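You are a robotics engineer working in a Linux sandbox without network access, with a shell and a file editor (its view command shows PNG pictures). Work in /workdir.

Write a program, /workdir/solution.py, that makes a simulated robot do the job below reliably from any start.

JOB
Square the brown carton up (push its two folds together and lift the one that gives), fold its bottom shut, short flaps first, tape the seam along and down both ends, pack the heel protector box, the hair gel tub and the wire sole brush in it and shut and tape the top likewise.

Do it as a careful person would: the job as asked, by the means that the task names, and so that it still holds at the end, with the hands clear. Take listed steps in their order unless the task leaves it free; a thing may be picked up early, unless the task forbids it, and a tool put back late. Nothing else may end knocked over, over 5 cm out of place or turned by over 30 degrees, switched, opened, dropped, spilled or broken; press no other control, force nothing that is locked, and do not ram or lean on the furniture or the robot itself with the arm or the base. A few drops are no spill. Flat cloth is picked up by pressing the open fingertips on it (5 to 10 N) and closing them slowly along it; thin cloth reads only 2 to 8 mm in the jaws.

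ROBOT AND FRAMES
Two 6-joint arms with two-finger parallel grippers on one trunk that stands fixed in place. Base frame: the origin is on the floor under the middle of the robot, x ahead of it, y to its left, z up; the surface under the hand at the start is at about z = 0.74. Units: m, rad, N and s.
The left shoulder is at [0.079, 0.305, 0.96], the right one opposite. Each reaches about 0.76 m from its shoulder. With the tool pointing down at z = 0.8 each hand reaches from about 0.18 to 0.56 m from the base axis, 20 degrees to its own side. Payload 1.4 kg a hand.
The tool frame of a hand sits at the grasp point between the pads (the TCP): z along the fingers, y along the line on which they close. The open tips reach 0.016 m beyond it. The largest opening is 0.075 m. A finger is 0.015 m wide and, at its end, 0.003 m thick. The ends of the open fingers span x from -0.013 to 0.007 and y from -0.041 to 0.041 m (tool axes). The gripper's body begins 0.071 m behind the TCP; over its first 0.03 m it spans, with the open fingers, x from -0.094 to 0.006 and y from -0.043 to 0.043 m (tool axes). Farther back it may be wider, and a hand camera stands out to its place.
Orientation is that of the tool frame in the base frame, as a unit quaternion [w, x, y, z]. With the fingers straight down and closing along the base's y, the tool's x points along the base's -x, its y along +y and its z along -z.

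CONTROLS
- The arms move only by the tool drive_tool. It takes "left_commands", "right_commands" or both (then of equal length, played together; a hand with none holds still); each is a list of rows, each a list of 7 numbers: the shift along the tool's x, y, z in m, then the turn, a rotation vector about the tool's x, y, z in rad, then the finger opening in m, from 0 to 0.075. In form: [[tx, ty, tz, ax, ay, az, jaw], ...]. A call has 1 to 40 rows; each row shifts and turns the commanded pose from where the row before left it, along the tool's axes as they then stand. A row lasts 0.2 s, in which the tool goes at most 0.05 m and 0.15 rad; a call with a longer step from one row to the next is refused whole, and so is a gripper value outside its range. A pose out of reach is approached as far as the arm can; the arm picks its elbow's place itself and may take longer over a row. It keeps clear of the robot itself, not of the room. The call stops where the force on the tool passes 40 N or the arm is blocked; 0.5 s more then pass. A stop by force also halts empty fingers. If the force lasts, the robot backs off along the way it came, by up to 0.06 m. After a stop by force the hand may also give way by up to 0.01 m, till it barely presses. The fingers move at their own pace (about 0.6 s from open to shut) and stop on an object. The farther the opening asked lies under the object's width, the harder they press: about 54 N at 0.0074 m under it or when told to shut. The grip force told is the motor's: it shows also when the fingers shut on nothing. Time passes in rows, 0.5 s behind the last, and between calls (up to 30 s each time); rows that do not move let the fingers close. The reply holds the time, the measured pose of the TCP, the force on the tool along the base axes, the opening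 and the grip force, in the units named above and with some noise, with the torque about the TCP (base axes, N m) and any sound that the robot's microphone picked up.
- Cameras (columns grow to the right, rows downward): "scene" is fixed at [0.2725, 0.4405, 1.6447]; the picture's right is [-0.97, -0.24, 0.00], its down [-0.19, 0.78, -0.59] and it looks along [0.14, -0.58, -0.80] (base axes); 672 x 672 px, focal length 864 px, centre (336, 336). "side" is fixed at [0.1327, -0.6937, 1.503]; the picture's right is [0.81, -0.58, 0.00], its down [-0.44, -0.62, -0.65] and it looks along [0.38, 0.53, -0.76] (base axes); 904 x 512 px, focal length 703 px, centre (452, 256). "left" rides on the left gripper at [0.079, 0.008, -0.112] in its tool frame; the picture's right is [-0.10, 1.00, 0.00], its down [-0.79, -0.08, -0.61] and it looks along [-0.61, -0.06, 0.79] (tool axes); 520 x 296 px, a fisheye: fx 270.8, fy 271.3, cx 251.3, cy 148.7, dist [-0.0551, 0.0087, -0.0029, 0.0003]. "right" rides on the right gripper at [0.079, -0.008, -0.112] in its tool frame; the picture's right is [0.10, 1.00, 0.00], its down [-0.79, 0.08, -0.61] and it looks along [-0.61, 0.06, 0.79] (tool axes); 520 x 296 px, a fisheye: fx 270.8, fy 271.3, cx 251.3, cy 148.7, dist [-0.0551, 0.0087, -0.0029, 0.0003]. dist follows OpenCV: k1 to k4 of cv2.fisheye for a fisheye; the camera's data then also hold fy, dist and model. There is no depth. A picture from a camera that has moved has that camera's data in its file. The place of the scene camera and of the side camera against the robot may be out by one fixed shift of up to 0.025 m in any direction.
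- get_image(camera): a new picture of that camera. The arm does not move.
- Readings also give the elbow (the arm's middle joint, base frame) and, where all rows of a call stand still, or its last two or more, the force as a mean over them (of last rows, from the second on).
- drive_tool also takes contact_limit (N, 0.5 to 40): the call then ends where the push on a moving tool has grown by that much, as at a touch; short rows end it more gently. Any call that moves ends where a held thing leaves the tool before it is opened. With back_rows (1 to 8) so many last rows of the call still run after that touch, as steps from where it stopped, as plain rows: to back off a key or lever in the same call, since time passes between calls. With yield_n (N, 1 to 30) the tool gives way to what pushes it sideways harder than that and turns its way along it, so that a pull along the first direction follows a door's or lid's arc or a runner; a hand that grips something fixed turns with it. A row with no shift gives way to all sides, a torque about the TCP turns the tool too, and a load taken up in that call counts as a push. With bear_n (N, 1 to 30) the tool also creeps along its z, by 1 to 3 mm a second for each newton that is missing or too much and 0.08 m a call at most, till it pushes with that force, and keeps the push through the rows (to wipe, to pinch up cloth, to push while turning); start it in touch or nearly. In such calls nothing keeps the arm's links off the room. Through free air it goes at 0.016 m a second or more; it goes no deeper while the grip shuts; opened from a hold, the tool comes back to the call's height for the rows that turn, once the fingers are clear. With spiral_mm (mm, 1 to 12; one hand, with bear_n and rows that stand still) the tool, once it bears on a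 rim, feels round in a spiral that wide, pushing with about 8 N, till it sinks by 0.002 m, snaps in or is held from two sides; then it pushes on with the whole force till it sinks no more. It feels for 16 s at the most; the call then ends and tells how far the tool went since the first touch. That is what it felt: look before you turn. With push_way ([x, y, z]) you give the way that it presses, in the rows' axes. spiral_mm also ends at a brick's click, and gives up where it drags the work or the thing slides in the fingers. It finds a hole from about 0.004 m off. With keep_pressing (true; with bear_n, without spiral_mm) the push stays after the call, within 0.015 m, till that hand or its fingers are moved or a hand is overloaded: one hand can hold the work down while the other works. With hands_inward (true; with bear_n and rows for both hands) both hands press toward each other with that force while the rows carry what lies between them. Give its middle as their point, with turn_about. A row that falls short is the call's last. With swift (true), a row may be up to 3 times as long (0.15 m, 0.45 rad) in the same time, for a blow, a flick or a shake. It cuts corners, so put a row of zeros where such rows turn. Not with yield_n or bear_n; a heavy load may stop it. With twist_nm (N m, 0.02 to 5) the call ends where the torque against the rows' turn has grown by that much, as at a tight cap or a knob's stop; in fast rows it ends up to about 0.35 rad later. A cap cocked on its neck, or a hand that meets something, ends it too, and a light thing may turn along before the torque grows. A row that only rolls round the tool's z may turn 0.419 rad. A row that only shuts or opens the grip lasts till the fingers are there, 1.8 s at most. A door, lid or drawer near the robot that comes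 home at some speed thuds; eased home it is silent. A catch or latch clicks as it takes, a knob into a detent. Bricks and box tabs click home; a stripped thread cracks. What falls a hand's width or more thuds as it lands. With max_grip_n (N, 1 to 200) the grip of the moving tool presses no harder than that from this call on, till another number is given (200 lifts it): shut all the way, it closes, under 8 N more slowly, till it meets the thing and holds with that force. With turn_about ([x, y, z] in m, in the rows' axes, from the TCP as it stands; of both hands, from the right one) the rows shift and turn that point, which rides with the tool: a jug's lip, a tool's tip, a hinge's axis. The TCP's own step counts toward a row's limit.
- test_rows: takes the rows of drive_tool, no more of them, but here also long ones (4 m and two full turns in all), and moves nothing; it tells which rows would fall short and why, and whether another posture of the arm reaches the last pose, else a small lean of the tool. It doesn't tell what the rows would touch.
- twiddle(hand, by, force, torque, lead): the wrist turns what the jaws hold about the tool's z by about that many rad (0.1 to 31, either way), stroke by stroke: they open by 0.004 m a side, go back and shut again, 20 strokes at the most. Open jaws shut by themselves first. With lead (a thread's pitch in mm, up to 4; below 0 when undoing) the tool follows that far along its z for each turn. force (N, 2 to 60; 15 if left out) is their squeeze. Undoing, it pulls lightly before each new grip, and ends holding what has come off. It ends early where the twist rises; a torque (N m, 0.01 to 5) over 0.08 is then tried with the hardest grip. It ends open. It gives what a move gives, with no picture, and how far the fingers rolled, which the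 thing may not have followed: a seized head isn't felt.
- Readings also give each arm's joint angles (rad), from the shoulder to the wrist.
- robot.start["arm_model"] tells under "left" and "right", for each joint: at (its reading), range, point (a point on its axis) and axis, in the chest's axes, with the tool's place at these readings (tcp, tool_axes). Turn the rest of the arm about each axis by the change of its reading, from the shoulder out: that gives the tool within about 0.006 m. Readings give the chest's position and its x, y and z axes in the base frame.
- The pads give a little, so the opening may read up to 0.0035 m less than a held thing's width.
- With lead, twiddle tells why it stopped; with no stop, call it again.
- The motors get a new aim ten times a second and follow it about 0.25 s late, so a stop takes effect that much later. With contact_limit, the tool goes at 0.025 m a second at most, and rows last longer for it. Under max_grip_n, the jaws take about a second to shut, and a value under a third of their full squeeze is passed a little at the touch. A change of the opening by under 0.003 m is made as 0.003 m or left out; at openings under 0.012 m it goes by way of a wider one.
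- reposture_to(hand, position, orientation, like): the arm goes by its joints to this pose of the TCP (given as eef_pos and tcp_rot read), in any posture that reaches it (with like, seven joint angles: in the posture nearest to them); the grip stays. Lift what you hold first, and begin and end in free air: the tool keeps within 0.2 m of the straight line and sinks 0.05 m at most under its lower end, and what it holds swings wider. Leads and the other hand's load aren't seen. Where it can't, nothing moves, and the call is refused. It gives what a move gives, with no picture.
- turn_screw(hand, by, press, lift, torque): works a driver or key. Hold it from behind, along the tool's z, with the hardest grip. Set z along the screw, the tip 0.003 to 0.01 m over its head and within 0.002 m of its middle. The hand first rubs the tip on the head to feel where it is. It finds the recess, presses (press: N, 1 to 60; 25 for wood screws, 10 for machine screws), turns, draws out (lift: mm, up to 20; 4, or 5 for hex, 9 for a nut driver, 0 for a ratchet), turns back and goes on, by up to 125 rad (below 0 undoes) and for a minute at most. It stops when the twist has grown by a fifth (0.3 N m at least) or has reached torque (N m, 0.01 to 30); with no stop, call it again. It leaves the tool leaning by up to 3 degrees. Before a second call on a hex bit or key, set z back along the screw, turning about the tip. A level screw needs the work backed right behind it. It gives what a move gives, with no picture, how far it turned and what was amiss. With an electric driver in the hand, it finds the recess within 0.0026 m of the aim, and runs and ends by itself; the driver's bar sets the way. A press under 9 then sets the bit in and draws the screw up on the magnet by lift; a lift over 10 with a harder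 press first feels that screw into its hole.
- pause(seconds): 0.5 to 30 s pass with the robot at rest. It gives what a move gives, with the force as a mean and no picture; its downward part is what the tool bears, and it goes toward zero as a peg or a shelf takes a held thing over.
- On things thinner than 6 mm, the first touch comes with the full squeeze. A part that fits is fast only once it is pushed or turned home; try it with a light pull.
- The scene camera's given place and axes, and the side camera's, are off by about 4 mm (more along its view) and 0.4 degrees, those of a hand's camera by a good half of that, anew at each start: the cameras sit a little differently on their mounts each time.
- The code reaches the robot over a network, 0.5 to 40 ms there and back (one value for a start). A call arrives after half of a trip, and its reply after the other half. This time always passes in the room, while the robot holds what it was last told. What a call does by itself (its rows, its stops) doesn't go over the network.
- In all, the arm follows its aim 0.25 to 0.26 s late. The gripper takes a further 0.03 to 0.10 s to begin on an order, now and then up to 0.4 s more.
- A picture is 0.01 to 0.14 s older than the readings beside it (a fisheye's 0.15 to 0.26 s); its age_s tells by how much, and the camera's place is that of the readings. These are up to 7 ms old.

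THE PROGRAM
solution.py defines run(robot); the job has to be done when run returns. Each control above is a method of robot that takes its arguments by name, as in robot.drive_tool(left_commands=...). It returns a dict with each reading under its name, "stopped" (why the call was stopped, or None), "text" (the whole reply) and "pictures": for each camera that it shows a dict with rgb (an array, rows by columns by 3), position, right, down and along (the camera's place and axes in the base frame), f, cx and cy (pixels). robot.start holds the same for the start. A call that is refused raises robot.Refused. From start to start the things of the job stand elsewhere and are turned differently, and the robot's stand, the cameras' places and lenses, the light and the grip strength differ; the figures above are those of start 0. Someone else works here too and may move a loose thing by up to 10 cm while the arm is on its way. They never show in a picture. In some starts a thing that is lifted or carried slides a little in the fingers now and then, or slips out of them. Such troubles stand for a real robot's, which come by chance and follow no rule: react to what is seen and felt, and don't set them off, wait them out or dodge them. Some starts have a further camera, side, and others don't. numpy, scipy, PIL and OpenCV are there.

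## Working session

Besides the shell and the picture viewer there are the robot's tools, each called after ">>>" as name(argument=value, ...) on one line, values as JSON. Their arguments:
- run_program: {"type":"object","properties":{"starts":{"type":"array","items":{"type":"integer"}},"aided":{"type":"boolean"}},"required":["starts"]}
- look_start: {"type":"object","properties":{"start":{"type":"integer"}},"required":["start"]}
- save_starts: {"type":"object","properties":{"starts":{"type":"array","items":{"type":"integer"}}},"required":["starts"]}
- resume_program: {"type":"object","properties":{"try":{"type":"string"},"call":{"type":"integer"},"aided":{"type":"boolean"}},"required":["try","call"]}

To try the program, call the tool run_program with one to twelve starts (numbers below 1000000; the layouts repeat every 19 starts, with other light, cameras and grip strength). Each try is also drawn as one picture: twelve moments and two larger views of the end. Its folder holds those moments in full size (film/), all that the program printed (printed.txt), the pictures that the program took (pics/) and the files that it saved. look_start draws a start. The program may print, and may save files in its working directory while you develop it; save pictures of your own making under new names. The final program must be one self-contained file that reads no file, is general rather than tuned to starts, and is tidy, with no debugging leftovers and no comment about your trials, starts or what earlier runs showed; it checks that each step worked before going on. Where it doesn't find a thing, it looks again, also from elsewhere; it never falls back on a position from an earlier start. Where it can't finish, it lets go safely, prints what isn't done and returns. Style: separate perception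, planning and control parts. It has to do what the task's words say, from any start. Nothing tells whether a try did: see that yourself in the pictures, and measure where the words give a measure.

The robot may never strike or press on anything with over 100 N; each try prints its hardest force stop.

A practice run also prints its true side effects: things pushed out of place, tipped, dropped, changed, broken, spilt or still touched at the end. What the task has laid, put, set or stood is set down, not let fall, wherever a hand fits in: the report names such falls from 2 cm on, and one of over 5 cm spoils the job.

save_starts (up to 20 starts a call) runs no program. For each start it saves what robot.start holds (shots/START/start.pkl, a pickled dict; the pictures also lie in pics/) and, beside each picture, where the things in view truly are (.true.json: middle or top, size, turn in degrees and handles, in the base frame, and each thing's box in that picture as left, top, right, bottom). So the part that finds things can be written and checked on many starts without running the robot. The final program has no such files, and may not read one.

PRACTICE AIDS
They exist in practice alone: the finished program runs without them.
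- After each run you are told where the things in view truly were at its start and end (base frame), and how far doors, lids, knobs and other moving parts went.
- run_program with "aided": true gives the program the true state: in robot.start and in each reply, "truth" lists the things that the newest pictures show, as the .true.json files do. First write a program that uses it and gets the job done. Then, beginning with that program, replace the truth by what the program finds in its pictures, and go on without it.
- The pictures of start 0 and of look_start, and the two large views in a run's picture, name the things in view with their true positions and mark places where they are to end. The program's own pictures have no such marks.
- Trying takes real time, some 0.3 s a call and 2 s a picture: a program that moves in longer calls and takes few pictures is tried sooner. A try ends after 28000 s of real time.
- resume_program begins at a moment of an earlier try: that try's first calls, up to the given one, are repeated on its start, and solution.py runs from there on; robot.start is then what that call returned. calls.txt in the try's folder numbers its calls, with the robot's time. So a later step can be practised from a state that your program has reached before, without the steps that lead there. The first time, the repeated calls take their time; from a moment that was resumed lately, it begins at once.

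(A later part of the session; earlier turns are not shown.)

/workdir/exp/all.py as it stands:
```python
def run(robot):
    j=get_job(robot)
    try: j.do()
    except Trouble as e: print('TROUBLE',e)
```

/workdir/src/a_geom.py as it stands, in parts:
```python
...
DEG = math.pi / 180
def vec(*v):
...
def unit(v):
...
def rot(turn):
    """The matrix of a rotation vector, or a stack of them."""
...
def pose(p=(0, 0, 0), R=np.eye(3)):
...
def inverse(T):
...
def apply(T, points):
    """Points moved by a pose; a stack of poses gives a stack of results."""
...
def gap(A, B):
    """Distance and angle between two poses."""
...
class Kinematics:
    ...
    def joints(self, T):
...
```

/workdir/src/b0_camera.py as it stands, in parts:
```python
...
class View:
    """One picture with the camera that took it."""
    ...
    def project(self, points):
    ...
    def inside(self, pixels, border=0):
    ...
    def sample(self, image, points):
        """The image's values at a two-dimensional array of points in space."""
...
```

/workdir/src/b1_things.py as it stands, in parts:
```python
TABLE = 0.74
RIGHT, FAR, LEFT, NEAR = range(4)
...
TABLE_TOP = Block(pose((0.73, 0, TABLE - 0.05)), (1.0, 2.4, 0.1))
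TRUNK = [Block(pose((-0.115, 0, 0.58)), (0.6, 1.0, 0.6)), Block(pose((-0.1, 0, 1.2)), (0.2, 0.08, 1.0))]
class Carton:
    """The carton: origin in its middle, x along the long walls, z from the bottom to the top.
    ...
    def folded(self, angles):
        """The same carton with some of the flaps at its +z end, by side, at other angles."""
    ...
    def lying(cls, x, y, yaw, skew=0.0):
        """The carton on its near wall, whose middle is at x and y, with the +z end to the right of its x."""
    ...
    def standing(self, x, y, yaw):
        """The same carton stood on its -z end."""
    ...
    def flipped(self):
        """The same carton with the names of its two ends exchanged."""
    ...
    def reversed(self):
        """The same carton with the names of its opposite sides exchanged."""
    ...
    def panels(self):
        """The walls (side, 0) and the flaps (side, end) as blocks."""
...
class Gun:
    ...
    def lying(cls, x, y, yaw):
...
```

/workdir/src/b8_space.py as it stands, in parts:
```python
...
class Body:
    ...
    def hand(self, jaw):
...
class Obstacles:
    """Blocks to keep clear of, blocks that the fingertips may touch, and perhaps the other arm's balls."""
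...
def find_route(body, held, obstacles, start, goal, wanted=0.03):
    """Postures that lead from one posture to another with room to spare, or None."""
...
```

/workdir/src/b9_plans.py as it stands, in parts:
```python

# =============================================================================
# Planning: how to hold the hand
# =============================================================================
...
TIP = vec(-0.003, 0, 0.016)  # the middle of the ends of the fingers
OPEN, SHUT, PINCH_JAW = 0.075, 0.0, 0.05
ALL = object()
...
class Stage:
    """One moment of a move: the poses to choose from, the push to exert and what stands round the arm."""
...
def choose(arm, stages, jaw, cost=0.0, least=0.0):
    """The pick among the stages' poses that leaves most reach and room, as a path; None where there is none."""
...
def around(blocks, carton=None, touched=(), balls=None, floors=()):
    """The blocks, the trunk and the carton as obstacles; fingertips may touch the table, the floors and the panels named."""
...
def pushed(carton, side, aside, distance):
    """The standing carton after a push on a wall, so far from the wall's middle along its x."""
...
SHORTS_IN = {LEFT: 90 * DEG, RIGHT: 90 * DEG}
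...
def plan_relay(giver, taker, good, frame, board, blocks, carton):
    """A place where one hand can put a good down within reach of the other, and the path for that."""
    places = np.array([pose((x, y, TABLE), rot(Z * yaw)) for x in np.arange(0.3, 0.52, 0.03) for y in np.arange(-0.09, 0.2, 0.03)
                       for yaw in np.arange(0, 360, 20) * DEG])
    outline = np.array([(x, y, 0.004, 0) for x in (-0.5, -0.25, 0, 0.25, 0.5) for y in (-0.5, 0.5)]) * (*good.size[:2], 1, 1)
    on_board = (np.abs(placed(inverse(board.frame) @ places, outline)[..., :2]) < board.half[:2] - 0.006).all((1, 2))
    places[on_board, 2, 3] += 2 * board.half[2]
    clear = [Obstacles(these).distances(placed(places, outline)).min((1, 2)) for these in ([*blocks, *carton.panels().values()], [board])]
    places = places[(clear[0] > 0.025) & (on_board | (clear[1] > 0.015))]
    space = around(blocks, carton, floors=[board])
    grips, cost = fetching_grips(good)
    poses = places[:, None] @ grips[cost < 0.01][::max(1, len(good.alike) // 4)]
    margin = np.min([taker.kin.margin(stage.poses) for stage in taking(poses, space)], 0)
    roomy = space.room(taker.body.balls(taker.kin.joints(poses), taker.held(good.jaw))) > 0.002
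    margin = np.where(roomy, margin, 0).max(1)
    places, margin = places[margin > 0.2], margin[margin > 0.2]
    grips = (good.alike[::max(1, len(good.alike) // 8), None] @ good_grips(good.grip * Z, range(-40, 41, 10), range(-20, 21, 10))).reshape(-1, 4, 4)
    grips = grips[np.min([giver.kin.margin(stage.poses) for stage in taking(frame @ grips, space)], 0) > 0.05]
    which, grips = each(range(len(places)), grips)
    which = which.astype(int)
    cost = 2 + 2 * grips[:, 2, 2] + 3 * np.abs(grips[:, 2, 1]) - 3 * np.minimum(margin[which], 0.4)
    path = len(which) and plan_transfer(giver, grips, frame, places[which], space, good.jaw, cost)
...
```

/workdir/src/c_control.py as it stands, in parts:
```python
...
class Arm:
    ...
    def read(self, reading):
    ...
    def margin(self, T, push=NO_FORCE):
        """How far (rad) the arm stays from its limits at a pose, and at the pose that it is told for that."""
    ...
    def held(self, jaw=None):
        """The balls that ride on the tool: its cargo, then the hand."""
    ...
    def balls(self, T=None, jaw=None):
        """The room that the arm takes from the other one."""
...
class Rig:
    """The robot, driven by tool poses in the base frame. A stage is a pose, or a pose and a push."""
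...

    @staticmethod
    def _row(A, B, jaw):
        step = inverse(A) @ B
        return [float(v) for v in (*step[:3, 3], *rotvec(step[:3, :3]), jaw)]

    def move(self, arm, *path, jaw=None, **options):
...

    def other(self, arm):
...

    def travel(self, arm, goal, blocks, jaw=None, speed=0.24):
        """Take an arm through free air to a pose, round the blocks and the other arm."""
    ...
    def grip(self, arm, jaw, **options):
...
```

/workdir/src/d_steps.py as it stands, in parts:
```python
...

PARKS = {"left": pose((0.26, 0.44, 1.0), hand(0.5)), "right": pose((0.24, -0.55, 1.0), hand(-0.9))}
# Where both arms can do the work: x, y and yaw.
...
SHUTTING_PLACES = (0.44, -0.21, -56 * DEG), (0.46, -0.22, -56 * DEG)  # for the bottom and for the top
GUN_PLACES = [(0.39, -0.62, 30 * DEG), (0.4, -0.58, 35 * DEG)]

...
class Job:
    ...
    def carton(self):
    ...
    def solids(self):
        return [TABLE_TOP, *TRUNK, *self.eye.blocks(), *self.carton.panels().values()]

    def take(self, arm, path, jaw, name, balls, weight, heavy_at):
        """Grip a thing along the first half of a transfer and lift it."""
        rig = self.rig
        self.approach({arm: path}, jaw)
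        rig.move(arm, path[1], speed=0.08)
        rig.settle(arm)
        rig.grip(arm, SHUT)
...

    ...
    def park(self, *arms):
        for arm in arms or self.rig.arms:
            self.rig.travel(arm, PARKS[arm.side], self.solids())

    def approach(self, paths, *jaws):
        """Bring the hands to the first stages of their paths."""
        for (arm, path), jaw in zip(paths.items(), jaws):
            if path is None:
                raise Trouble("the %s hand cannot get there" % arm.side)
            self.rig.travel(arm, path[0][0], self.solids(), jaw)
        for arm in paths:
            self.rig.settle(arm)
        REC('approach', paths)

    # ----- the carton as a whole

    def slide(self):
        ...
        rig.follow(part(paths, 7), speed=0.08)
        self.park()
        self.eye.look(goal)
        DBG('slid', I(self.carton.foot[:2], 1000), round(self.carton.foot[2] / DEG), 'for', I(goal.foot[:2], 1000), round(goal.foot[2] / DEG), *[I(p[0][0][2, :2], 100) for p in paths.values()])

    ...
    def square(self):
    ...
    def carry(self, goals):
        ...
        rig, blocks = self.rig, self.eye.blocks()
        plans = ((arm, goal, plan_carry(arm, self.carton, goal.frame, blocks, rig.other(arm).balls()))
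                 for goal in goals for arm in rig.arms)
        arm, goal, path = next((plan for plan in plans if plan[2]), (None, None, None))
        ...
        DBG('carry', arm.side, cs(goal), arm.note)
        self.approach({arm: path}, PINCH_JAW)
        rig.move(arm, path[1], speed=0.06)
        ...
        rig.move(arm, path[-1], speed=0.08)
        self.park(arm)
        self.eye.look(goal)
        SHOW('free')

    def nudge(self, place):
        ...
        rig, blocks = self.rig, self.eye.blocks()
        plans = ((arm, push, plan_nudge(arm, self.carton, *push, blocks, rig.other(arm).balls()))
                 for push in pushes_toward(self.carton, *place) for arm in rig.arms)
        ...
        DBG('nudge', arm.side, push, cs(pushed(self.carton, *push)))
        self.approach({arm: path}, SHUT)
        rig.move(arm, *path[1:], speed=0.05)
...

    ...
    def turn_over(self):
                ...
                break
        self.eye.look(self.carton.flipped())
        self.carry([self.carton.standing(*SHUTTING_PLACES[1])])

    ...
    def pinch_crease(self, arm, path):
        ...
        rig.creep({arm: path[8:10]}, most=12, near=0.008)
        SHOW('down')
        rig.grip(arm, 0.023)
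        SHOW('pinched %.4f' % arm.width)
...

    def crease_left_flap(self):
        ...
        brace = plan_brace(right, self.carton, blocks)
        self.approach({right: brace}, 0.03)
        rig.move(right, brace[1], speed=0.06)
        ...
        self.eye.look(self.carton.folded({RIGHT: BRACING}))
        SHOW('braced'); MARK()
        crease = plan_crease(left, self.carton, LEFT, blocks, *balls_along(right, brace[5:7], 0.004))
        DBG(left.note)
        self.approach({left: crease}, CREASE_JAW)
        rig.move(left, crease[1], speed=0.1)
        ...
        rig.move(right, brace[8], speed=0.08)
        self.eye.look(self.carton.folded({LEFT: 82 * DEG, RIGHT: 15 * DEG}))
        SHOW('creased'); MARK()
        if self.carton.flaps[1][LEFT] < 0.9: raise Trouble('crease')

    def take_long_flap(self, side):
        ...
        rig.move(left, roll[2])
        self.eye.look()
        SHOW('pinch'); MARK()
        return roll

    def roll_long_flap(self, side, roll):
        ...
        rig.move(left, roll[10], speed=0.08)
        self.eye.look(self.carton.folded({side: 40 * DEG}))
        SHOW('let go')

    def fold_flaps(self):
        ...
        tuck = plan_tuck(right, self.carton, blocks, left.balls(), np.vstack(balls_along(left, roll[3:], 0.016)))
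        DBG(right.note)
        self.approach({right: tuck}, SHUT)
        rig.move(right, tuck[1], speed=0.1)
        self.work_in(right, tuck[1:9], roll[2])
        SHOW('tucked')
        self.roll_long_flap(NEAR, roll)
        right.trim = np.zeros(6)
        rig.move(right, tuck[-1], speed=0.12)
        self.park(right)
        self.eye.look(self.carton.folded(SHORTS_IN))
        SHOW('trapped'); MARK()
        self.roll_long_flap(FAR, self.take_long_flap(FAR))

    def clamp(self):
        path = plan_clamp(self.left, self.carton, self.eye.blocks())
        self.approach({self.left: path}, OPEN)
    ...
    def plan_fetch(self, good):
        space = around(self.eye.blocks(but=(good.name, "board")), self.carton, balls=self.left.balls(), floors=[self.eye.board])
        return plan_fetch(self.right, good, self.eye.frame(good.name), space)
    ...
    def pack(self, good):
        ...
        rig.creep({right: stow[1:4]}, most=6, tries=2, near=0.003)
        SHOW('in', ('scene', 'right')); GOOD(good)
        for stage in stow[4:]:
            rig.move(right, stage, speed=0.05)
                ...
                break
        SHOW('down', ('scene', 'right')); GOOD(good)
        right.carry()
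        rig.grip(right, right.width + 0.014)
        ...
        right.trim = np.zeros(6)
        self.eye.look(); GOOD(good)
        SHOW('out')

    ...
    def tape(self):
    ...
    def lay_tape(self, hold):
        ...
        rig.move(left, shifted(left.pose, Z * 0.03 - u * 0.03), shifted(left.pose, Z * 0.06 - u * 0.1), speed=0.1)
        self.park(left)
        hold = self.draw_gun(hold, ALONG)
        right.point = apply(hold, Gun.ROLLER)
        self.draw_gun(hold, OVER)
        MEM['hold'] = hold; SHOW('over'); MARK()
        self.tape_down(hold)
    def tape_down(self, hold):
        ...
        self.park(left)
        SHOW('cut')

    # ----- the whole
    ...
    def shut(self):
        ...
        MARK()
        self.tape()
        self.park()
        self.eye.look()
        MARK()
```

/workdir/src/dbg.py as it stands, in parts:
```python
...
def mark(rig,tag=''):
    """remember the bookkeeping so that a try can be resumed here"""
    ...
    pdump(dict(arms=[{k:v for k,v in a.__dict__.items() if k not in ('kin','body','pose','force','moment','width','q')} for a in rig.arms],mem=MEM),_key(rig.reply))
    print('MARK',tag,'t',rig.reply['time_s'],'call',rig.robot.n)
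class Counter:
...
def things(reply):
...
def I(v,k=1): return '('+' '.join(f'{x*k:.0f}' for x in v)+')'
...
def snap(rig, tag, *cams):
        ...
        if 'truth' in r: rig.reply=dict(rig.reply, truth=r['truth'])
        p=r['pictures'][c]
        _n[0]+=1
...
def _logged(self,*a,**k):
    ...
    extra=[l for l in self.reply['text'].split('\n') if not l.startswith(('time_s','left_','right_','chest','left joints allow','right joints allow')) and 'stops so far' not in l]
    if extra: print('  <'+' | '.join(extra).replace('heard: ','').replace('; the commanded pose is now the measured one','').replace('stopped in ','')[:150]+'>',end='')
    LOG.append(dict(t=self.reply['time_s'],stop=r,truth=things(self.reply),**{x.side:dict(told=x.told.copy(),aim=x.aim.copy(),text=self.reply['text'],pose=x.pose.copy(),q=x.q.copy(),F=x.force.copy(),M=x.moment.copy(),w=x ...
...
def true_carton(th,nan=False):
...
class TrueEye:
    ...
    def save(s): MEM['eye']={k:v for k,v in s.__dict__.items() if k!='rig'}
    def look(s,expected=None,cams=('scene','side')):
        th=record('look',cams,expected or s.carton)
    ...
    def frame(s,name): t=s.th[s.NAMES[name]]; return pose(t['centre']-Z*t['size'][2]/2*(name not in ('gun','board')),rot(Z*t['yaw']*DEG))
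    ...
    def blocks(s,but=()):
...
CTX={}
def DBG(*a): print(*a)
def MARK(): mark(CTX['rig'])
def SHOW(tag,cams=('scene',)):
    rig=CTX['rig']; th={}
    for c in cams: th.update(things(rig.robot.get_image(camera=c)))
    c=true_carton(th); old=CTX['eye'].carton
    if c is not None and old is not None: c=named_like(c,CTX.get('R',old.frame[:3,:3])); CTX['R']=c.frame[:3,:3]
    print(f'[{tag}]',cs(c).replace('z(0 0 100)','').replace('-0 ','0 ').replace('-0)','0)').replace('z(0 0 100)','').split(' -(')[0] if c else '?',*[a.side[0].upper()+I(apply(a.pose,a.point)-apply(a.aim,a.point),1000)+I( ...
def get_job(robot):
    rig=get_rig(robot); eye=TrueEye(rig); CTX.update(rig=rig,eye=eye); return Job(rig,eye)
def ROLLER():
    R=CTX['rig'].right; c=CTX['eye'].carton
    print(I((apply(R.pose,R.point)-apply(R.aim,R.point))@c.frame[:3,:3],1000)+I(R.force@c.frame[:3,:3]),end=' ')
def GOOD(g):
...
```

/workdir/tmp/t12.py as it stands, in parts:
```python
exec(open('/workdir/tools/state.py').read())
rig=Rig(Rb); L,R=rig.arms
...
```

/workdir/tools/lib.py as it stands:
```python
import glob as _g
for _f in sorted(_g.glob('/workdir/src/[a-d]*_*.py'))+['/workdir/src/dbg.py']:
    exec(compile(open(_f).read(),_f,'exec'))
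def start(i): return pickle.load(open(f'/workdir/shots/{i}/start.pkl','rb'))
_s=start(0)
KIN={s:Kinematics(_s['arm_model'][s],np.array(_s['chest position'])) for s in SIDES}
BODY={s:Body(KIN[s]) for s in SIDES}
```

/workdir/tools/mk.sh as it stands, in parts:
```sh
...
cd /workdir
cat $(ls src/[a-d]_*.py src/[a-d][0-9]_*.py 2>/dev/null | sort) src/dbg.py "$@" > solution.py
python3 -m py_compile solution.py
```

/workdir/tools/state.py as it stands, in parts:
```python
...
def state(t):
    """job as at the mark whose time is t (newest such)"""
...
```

View /workdir/tmp/a.png

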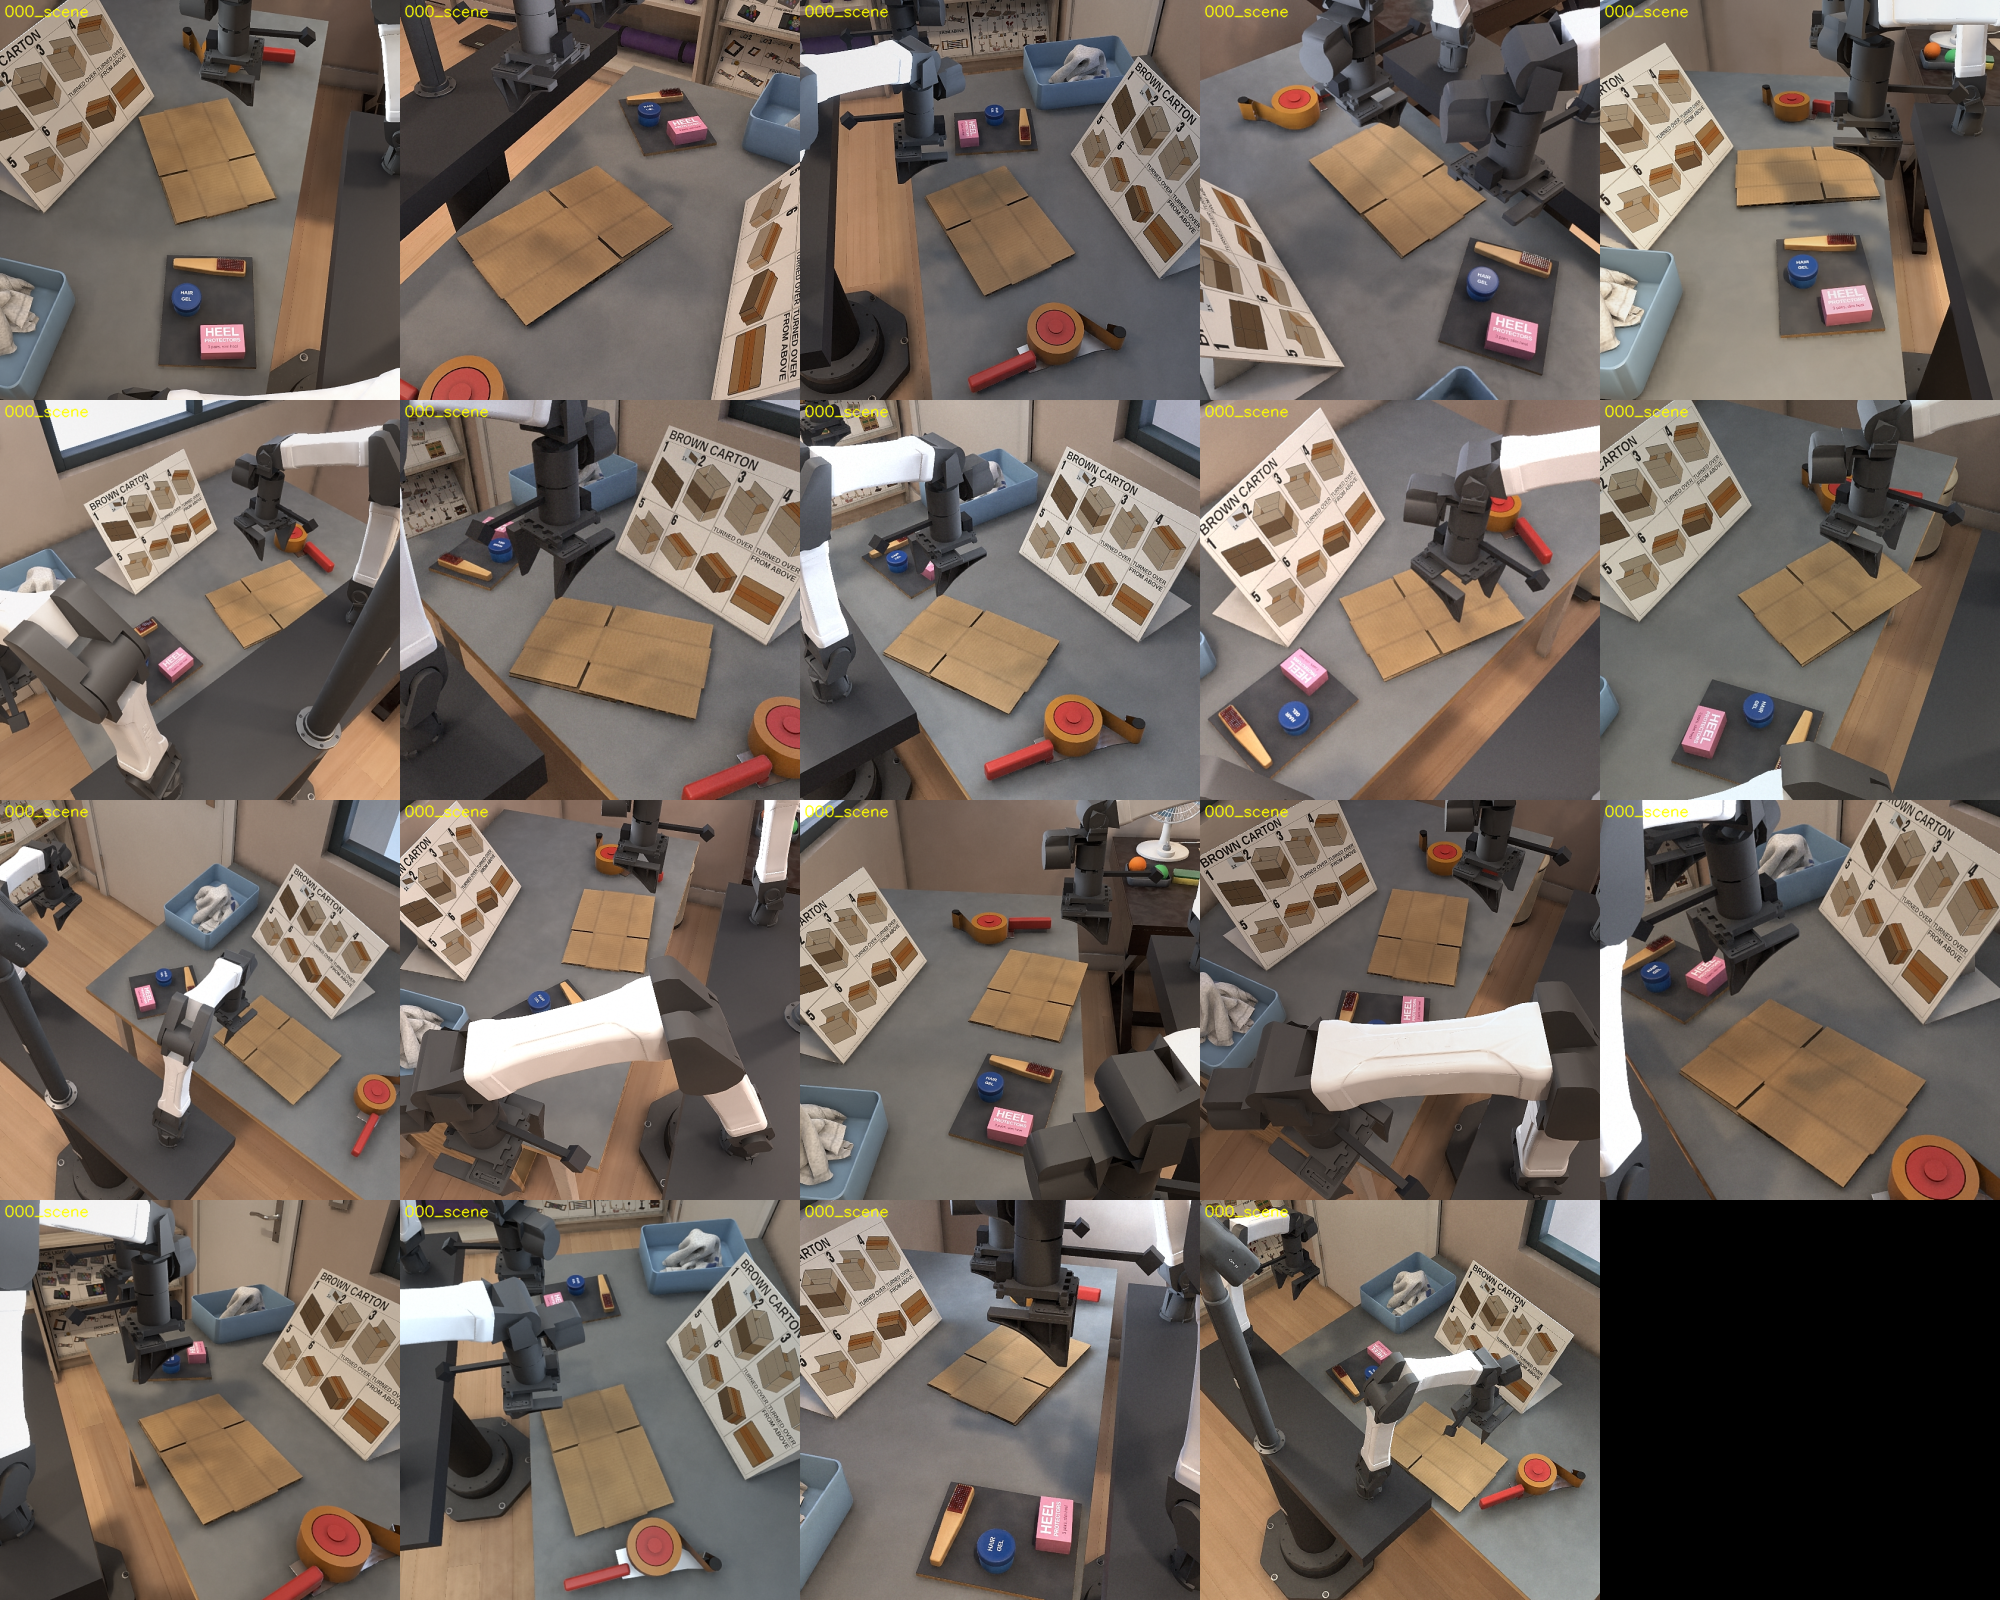

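```bash
cd /workdir && grep -n "def start" -A3 tools/lib.py; cat > tmp/t13.py <<'E'
exec(open('/workdir/tools/state.py').read())
S=350
xs=np.arange(0.85,0.1,-1/S); ys=np.arange(0.5,-0.93,-1/S); G=np.stack([*np.meshgrid(xs,ys,indexing='ij'),np.full((len(xs),len(ys)),0.74)],-1)
tiles=[]
for i in range(19):
    st=start(i); im=np.zeros((len(xs),len(ys),3),np.uint8); best=np.zeros(im.shape[:2])-1
    for cam in ('side','scene'):
        v=View(st['pictures'][cam]); a=v.sample(v.rgb,G); ok=v.inside(v.project(G))
        g=a.astype(float); sc=np.where(ok,1+ (g.mean(2)>70)*(g.mean(2)<200),-2)
        m=sc>=best; im[m]=a[m]; best=np.maximum(best,sc)
    im=np.ascontiguousarray(im[:,:,::-1]); px=lambda x,y:(int((0.5-y)*S),int((0.85-x)*S))
    for x in (0.2,0.3,0.4,0.6): cv2.line(im,px(x,0.5),px(x,-0.93),(0,255,0) if x==0.3 else (0,130,0))
    for y in (0,-0.3,-0.6): cv2.line(im,px(0.1,y),px(0.85,y),(0,130,0))
    cv2.circle(im,px(0.44,-0.21),4,(0,0,255),-1); cv2.circle(im,px(0.37,-0.655),4,(255,0,255),-1)
    p=st['pictures']; cv2.putText(im,f"{i} {I(p['scene']['position'],100)} {I(p['side']['position'],100)}",(3,14),0,0.45,(0,255,255)); tiles.append(im)
tiles.append(tiles[0]*0); cv2.imwrite('tmp/a.png',np.vstack([np.hstack(tiles[k:k+4]) for k in range(0,20,4)]))
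E
python3 tmp/t13.py
```

```text
4:def start(i): return pickle.load(open(f'/workdir/shots/{i}/start.pkl','rb'))
5-_s=start(0)
6-KIN={s:Kinematics(_s['arm_model'][s],np.array(_s['chest position'])) for s in SIDES}
7-BODY={s:Body(KIN[s]) for s in SIDES}
```

View /workdir/tmp/a.png

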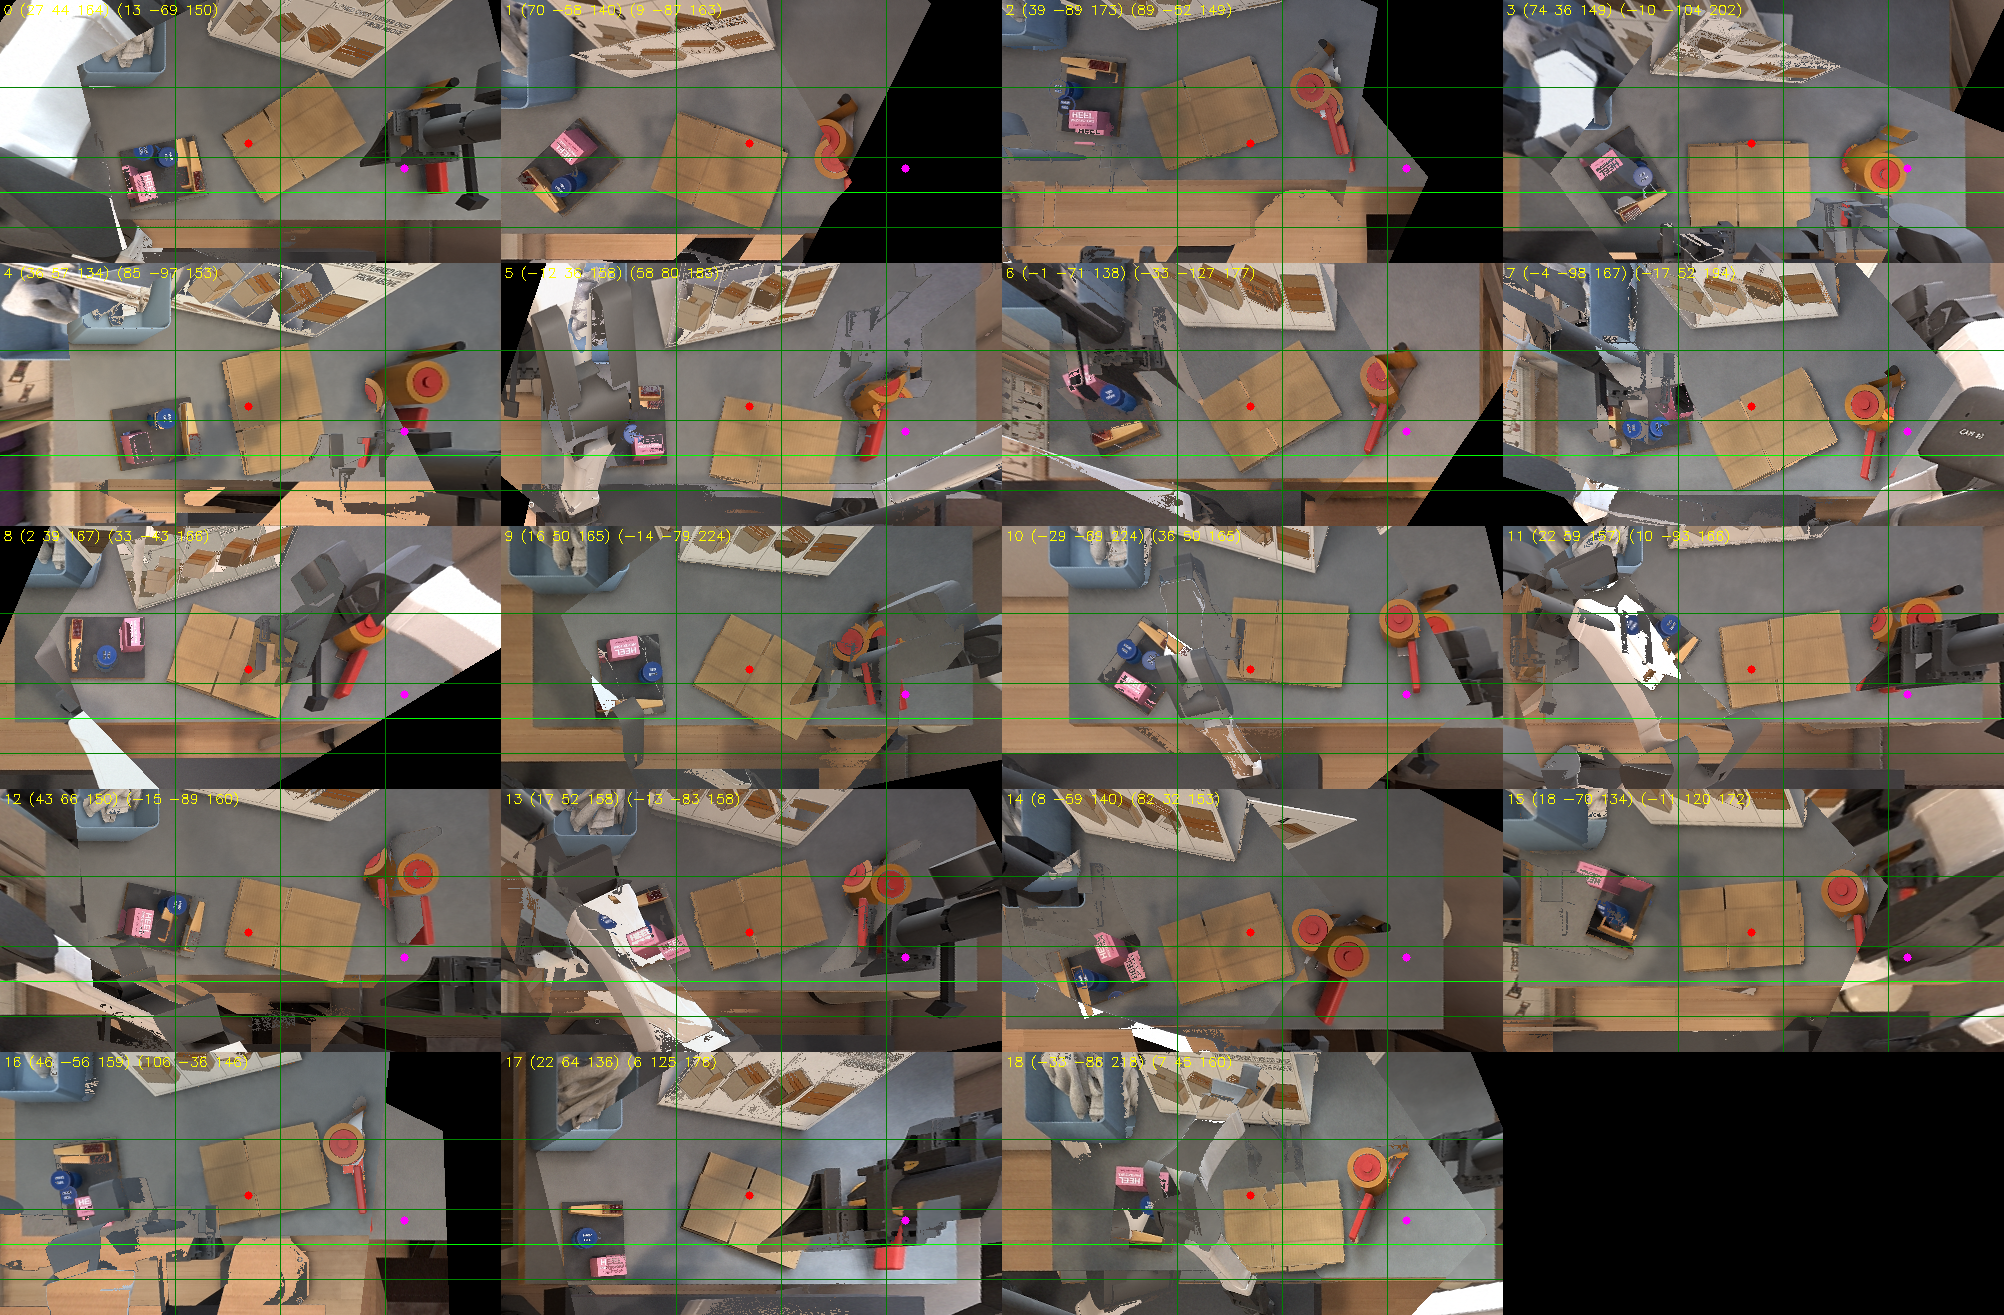

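```bash
cd /workdir
cat shots/0/pics/000_left.true.json | head -c 1500; echo; cat shots/0/pics/000_left.json; cat > tmp/t14.py <<'E'
exec(open('/workdir/tools/state.py').read())
import itertools
for i in (0,3,4):
  for cam in ('scene','left','right'):
    v=View(start(i)['pictures'][cam]); d=json.load(open(f'shots/{i}/pics/000_{cam}.true.json')); d=d.get('things',d) if isinstance(d,dict) else d
    for t in d:
        if 'size' in t and t['name'][:4] in('good','heel','hair','wire'):
            P=apply(pose(t['centre'],rot(Z*t['yaw']*DEG)),np.array(list(itertools.product((-.5,.5),repeat=3)))*t['size']); p=v.project(P)
            print(i,cam,t['name'][:5],I(np.r_[p.min(0),p.max(0)]-t['box']),t['box'])
E
python3 tmp/t14.py
```

```text
{"time_s": 0.0, "things": [{"name": "brown carton", "centre": [0.43, -0.27, 0.742], "size": [0.2, 0.096, 0.004], "yaw": -58.0, "tilt": 0, "foot_top_z": [0.74, 0.743], "box": [-15, 128, 12, 160]}, {"name": "heel protector box", "centre": [0.326, 0.103, 0.764], "size": [0.075, 0.05, 0.032], "yaw": -165.0, "tilt": 0, "foot_top_z": [0.748, 0.78], "box": [33, 62, 95, 133]}, {"name": "brown carton inside", "top": [0.394, -0.292, 0.808], "size": [0.188, 0.118], "yaw": -58.0}, {"name": "hair gel tub", "centre": [0.406, 0.044, 0.766], "size": [0.054, 0.054, 0.037], "yaw": -168.0, "tilt": 0, "foot_top_z": [0.748, 0.785], "box": [42, 131, 73, 169]}, {"name": "wire sole brush", "centre": [0.383, -0.042, 0.761], "size": [0.14, 0.03, 0.026], "yaw": -171.0, "tilt": 0, "foot_top_z": [0.748, 0.774], "box": [3, 101, 52, 173]}, {"name": "brown carton front bottom flap", "centre": [0.361, -0.312, 0.742], "handles": [[0.323, -0.298, 0.742]], "moves": "turns", "axis": [-0.52, 0.85, 0.0], "pivot": [0.389, -0.295, 0.742], "now": 0.0, "shut_open": [90.0, 0.0], "box":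 [-31, 110, -14, 134]}, {"name": "brown carton left bottom flap", "centre": [0.346, -0.28, 0.748], "handles": [[0.335, -0.311, 0.749]], "moves": "turns", "axis": [0.52, -0.85, 0.03], "pivot": [0.374, -0.263, 0.748], "now": 0.0, "shut_open": [90.0, 0.0], "box": [-33, 112, -13, 163]}, {"name": "brown carton back bottom flap", "centre": [0.429, -0.423, 0.75], "handles": [[0.424, -0.464, 0.75]], "moves": "turns", "axis": [0.52, -0.85, 0.0], "
{"position": [0.2286, 0.3798, 1.0631], "right": [0.0943, 0.9954, 0.0135], "down": [0.7907, -0.0831, 0.6066], "along": [0.605, -0.0465, -0.7949], "f": 270.8, "cx": 251.3, "cy": 148.7, "fy": 271.3, "dist": [-0.0551, 0.0087, -0.0029, 0.0003], "model": "fisheye", "age_s": 0.179}0 scene heel  (-10 -1 -11 -2) [337, 545, 412, 604]
0 scene hair  (-12 -1 -9 4) [289, 476, 339, 532]
0 scene wire  (-10 -9 -9 2) [291, 433, 413, 465]
0 scene goods (-10 0 -12 -2) [266, 428, 431, 620]
0 left heel  (5 -3 -3 -9) [33, 62, 95, 133]
0 left hair  (-5 -14 8 -6) [42, 131, 73, 169]
0 left wire  (-1 -4 1 -5) [3, 101, 52, 173]
0 left goods (3 5 -7 -13) [1, 36, 130, 180]
0 right heel  (6 8 -7 -8) [482, 52, 527, 114]
0 right hair  (-5 -3 1 -2) [461, 99, 492, 137]
0 right wire  (4 4 -7 -2) [423, 42, 476, 136]
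0 right goods (14 22 -11 -7) [405, 12, 526, 141]
3 scene heel  (9 9 8 10) [477, 525, 568, 606]
3 scene hair  (0 3 12 19) [448, 448, 503, 508]
3 scene wire  (5 -1 11 12) [461, 406, 591, 468]
3 scene goods (10 9 7 9) [400, 399, 604, 632]
3 left heel  (4 4 3 7) [304, 61, 376, 127]
3 left hair  (-8 -8 10 10) [245, 59, 293, 110]
3 left wire  (-3 1 -2 10) [199, -30, 320, 51]
3 left goods (8 1 1 3) [177, -47, 385, 149]
3 right heel  (6 -10 3 -12) [448, 102, 488, 151]
3 right hair  (1 -17 2 -8) [426, 83, 464, 126]
3 right wire  (7 7 -4 -22) [411, 11, 496, 82]
3 right goods (10 16 -15 -10) [395, -10, 502, 158]
4 scene heel  (-1 17 0 19) [371, 479, 458, 548]
4 scene hair  (-2 15 2 23) [315, 427, 367, 485]
4 scene wire  (-2 12 0 17) [309, 391, 431, 423]
4 scene goods (-1 14 -0 20) [296, 395, 480, 568]
4 left heel  (5 -2 2 -7) [348, 44, 399, 116]
4 left hair  (3 -9 10 1) [304, 110, 344, 154]
4 left wire  (5 -1 16 7) [240, 61, 272, 156]
4 left goods (5 5 -5 2) [224, 19, 401, 158]
4 right heel  (7 11 -2 -1) [473, 62, 512, 115]
4 right hair  (-2 2 4 3) [451, 102, 479, 136]
4 right wire  (5 8 -1 4) [419, 53, 465, 134]
4 right goods (12 21 -6 -2) [404, 29, 512, 139]
```

```bash
cd /workdir && python3 - <<'E'
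p='src/b9_plans.py'; s=open(p).read()
s=s.replace('''# =============================================================================
# Planning: squaring the carton and moving it''','''def facing(target, heading, slant, distance):
    """The tool pose from which the hand's camera sees a point, clear of the fingers, at a slant from straight down."""
    turn = hand(heading, slant - 21 * DEG)
    sight = hand(heading, slant)[:, 2]
    return pose(target - sight * distance - turn @ CAMERA, turn)


def plan_lookout(arm, target, blocks, balls):
    """A pose for a close look at a point from above."""
    ahead = math.atan2(*(target - arm.kin.base)[1::-1])
    aside, slant, distance = (a.ravel() for a in np.meshgrid(np.arange(-45, 46, 15) * DEG, np.arange(10, 51, 8) * DEG, (0.33, 0.37, 0.42)))
    poses = np.array([facing(target, *choice) for choice in zip(ahead + aside, slant, distance)])
    cost = 0.6 * np.abs(aside) + np.abs(slant - 22 * DEG) + 3 * distance
    return choose(arm, [Stage(poses, around(blocks, balls=balls))], OPEN, cost, 0.025)


# =============================================================================
# Planning: squaring the carton and moving it''')
s=s.replace('''OPEN, SHUT, PINCH_JAW''','''CAMERA = vec(0.079, 0, -0.112)
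OPEN, SHUT, PINCH_JAW''',1)
open(p,'w').write(s)

p='src/d_steps.py'; s=open(p).read()
s=s.replace('''PARKS = {"left": pose((0.26, 0.44, 1.0), hand(0.5)), "right": pose((0.24, -0.55, 1.0), hand(-0.9))}''',
'''# Each hand waits clear of the other one's work, with its camera toward the carton.
PARKS = {"left": pose((0.33, 0.3, 1.04), hand(-0.9, 0.6)), "right": pose((0.26, -0.58, 1.06), hand(0.75, 0.5))}''')
s=s.replace("GUN_PLACES = [(0.39, -0.62, 30 * DEG), (0.4, -0.58, 35 * DEG)]","GUN_PLACES = [(0.39, -0.655, 24 * DEG), (0.39, -0.62, 30 * DEG)]")
s=s.replace('''        for arm in arms or self.rig.arms:
            self.rig.travel(arm, PARKS[arm.side], self.solids())
''','''        for arm in arms or self.rig.arms:
            if gap(arm.aim, PARKS[arm.side])[0] > 0.001:
                self.rig.travel(arm, PARKS[arm.side], self.solids(), OPEN)

    def view(self, arm, target):
        path = plan_lookout(arm, target, self.solids(), self.rig.other(arm).balls())
        self.rig.travel(arm, path[0][0] if path else PARKS[arm.side], self.solids(), OPEN)

    def inspect(self, expected, arm):
        """Look at the carton with that hand's camera from close by, once the other hand is out of the way."""
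        self.eye.carton = expected
        self.park(self.rig.other(arm))
        self.view(arm, expected.frame[:3, 3])
        self.eye.look(expected)
''')
s=s.replace("return [TABLE_TOP, *TRUNK, *self.eye.blocks(), *self.carton.panels().values()]","return [TABLE_TOP, *TRUNK, *self.eye.blocks(), *(self.carton.panels().values() if self.carton else ())]")
s=s.replace("        self.park()\n        self.eye.look(goal)\n        DBG('slid'","        self.inspect(goal, self.right)\n        DBG('slid'")
s=s.replace("            self.park()\n            self.eye.look(sheet)\n","            self.inspect(sheet, right)\n")
s=s.replace("        self.park()\n        self.eye.look(Carton.lying(*sheet.foot, 4 * DEG))\n","        self.inspect(Carton.lying(*sheet.foot, 4 * DEG), right)\n")
s=s.replace("        self.park(arm)\n        self.eye.look(goal)\n","        self.inspect(goal, arm)\n")
s=s.replace("        self.park(arm)\n        self.eye.look(pushed(self.carton, *push))\n","        self.inspect(pushed(self.carton, *push), arm)\n")
s=s.replace("        self.park()\n        self.eye.look(goal)\n        SHOW('free')","        self.inspect(goal, self.right)\n        SHOW('free')")
s=s.replace("        self.eye.look(self.carton.flipped())\n","        self.eye.carton = self.carton.flipped()\n")
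s=s.replace("        self.eye.look(self.carton.folded({LEFT: 82 * DEG, RIGHT: 15 * DEG}))\n","        self.inspect(self.carton.folded({LEFT: 85 * DEG, RIGHT: 15 * DEG}), left)\n")
s=s.replace("        self.eye.look(self.carton.folded({side: 40 * DEG}))\n        SHOW('let go')\n","        self.eye.carton = self.carton.folded({side: 38 * DEG})\n")
s=s.replace("        self.park(right)\n        self.eye.look(self.carton.folded(SHORTS_IN))\n","        self.inspect(self.carton.folded(SHORTS_IN), left)\n")
s=s.replace("        self.roll_long_flap(FAR, self.take_long_flap(FAR))\n","        self.roll_long_flap(FAR, self.take_long_flap(FAR))\n        self.inspect(self.carton, left)\n        SHOW('rolled')\n")
# planners see the other arm where it will wait
s=s.replace("rig.other(arm).balls()))\n                 for goal in goals","self.waiting(rig.other(arm))))\n                 for goal in goals")
s=s.replace("*push, blocks, rig.other(arm).balls()))","*push, blocks, self.waiting(rig.other(arm))))")
s=s.replace("balls=self.left.balls()","balls=self.waiting(self.left)")
s=s.replace('''    def take(self, arm''','''    @staticmethod
    def waiting(arm):
        return arm.balls(PARKS[arm.side], OPEN)

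    def take(self, arm''')
s=s.replace("        rig = self.rig\n        self.approach({arm: path}, jaw)\n        rig.move(arm, path[1], speed=0.08)","        rig = self.rig\n        self.park(rig.other(arm))\n        self.approach({arm: path}, jaw)\n        rig.move(arm, path[1], speed=0.08)")
s=s.replace("        self.approach({arm: path}, PINCH_JAW)","        self.park(rig.other(arm))\n        self.approach({arm: path}, PINCH_JAW)")
s=s.replace("        self.approach({arm: path}, SHUT)","        self.park(rig.other(arm))\n        self.approach({arm: path}, SHUT)")
s=s.replace("        self.approach({right: brace}, 0.03)","        self.park(left)\n        self.approach({right: brace}, 0.03)")
s=s.replace('''        for (arm, path), jaw in zip(paths.items(), jaws):
''','''        for (arm, path), jaw in reversed(list(zip(paths.items(), jaws))):
''')
s=s.replace('''        self.park()
        self.eye.look()
        self.move_gun''','''        for arm, places in ((self.left, (0.14, -0.2)), (self.right, (-0.2, -0.55))):
            self.park(self.rig.other(arm))
            for y in places:
                self.view(arm, vec(0.44, y, TABLE))
                self.eye.look()
        self.move_gun''')
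s=s.replace("        self.park()\n        MARK()\n        self.square()","        self.inspect(self.carton, self.right)\n        MARK()\n        self.square()")
s=s.replace("        self.tape()\n        self.park()\n        self.eye.look()\n","        self.tape()\n        self.inspect(self.carton, self.right)\n")
s=s.replace("        self.eye.look(); GOOD(good)\n        SHOW('out')","        self.inspect(self.carton, right); GOOD(good)")
s=s.replace("        SHOW('in', ('scene', 'right')); GOOD(good)\n","").replace("        SHOW('down', ('scene', 'right')); GOOD(good)\n","        GOOD(good)\n")
s=s.replace("        self.eye.look()\n        SHOW('pinch'); MARK()\n","        self.eye.look()\n")
s=s.replace("        SHOW('down')\n        rig.grip(arm, 0.023)","        rig.grip(arm, 0.023)").replace("        SHOW('down')\n        for stage","        for stage").replace("; SHOW('over'); MARK()","").replace("        SHOW('cut')\n","").replace("SHOW('braced'); MARK()","SHOW('braced')").replace("        SHOW('tucked')\n","")
s=s.replace("        DBG(left.note)\n","").replace("        DBG(right.note)\n","").replace("            ROLLER()\n","")
open(p,'w').write(s)

p='src/dbg.py'; s=open(p).read()
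s=s.replace("def look(s,expected=None,cams=('scene','side')):","def look(s,expected=None,cams=('scene','side','left','right')):")
s=s.replace('''def SHOW(tag,cams=('scene',)):
    rig=CTX['rig']; th={}
    for c in cams: th.update(things(rig.robot.get_image(camera=c)))
    c=true_carton(th); old=CTX['eye'].carton''','''def SHOW(tag):
    rig=CTX['rig']; th=things(rig.reply)
    c=true_carton(th); old=CTX['eye'].carton''')
s=s.replace(".split(' -(')[0] if c else '?',*[a.side[0].upper()+I(apply(a.pose,a.point)-apply(a.aim,a.point),1000)+I(a.force) for a in rig.arms])",".split(' -(')[0] if c else '?')")
s=s.replace("    print('MARK',tag,'t',rig.reply['time_s'],'call',rig.robot.n)","    print(f\"<{tag}t{rig.reply['time_s']} c{rig.robot.n}>\",end=' ')")
s=s.replace("    if extra: print('  <'","    extra=[l for l in extra if l.strip()!='heard: rip']\n    if extra: print('  <'")
s=s.replace("def MARK(): mark(CTX['rig'])","def MARK(): CTX['eye'].save(); mark(CTX['rig'])")
open(p,'w').write(s)
E
cat > tmp/t12.py <<'E'
exec(open('/workdir/tools/state.py').read())
rig=Rig(Rb); L,R=rig.arms
c=Carton(np.eye(4)).standing(0.44,-0.21,-56*DEG)
for a in rig.arms:
    P=PARKS[a.side]; q=apply(inverse(P),c.frame[:3,3])-CAMERA; print(a.side,a.kin.margin(P),I(a.kin.joints(P)/DEG),'carton at',I([math.atan2(-q[0],q[2])/DEG,math.atan2(q[1],q[2])/DEG]),np.linalg.norm(q), 'route',find_route(a.body,a.held(),Obstacles([TABLE_TOP,*TRUNK]),a.q,a.kin.joints(P)) is not None)
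    for t in ((0.44,0.14,0.74),(0.44,-0.2,0.74),(0.44,-0.55,0.74),c.frame[:3,3],(0.46,-0.22,0.79)):
        p=plan_lookout(a,vec(*t),[TABLE_TOP,*c.panels().values()],Job.waiting(rig.other(a)))
        if p: T=p[0][0]; s=vec(*t)-apply(T,CAMERA); print('  ',I(t,100),I(T[:3,3],100),'slant',round(math.acos(-unit(s)[2])/DEG),'head',round(math.atan2(s[1],s[0])/DEG),round(np.linalg.norm(s),2),a.note)
E
tools/mk.sh exp/all.py && python3 tmp/t12.py && python3 tmp/t11.py | cut -c1-150 | grep -v "sq True"
```

```text
left 0.29715492622144235 (-11 -11 102 71 60 -58) carton at (34 -24) 0.6807858553291344 route True
   (44 14 74) (39 16 93) slant 26 head -23 0.33 (0.39, 0.1219, 0.1298)
   (44 -20 74) (34 -7 92) slant 50 head -53 0.37 (0.89, 0.0373, 0.0867)
   (44 -21 85) (36 -11 101) slant 50 head -53 0.33 (0.41, 0.0325, 0.12)
   (46 -22 79) (34 -6 100) slant 50 head -52 0.42 (0.58, 0.0652, 0.0656)
right -0.3383655506521037 (-61 25 55 107 62 -106) carton at (34 17) 0.5914103451936339 route True
   (44 14 74) (37 6 91) slant 42 head 49 0.33 (0.66, 0.1033, 0.1052)
   (44 -20 74) (31 -23 100) slant 34 head 15 0.42 (0.36, 0.0327, 0.0932)
   (44 -55 74) (39 -52 93) slant 26 head -33 0.33 (0.3, 0.114, 0.1288)
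   (44 -21 85) (34 -23 102) slant 42 head 13 0.33 (0.41, 0.0419, 0.128)
   (46 -22 79) (36 -21 101) slant 34 head -4 0.37 (0.31, 0.0295, 0.1019)
0 2 (435 -225) -99 (-59 4) (0 0) | sq False (0.33, 0.0163) (0.28, -0.0079) 0.9
12 0 (435 -200) -99 (-45 -0) (0 0) | sq False (0.38, -0.0012) (0.22, 0.0172) 1.3
```

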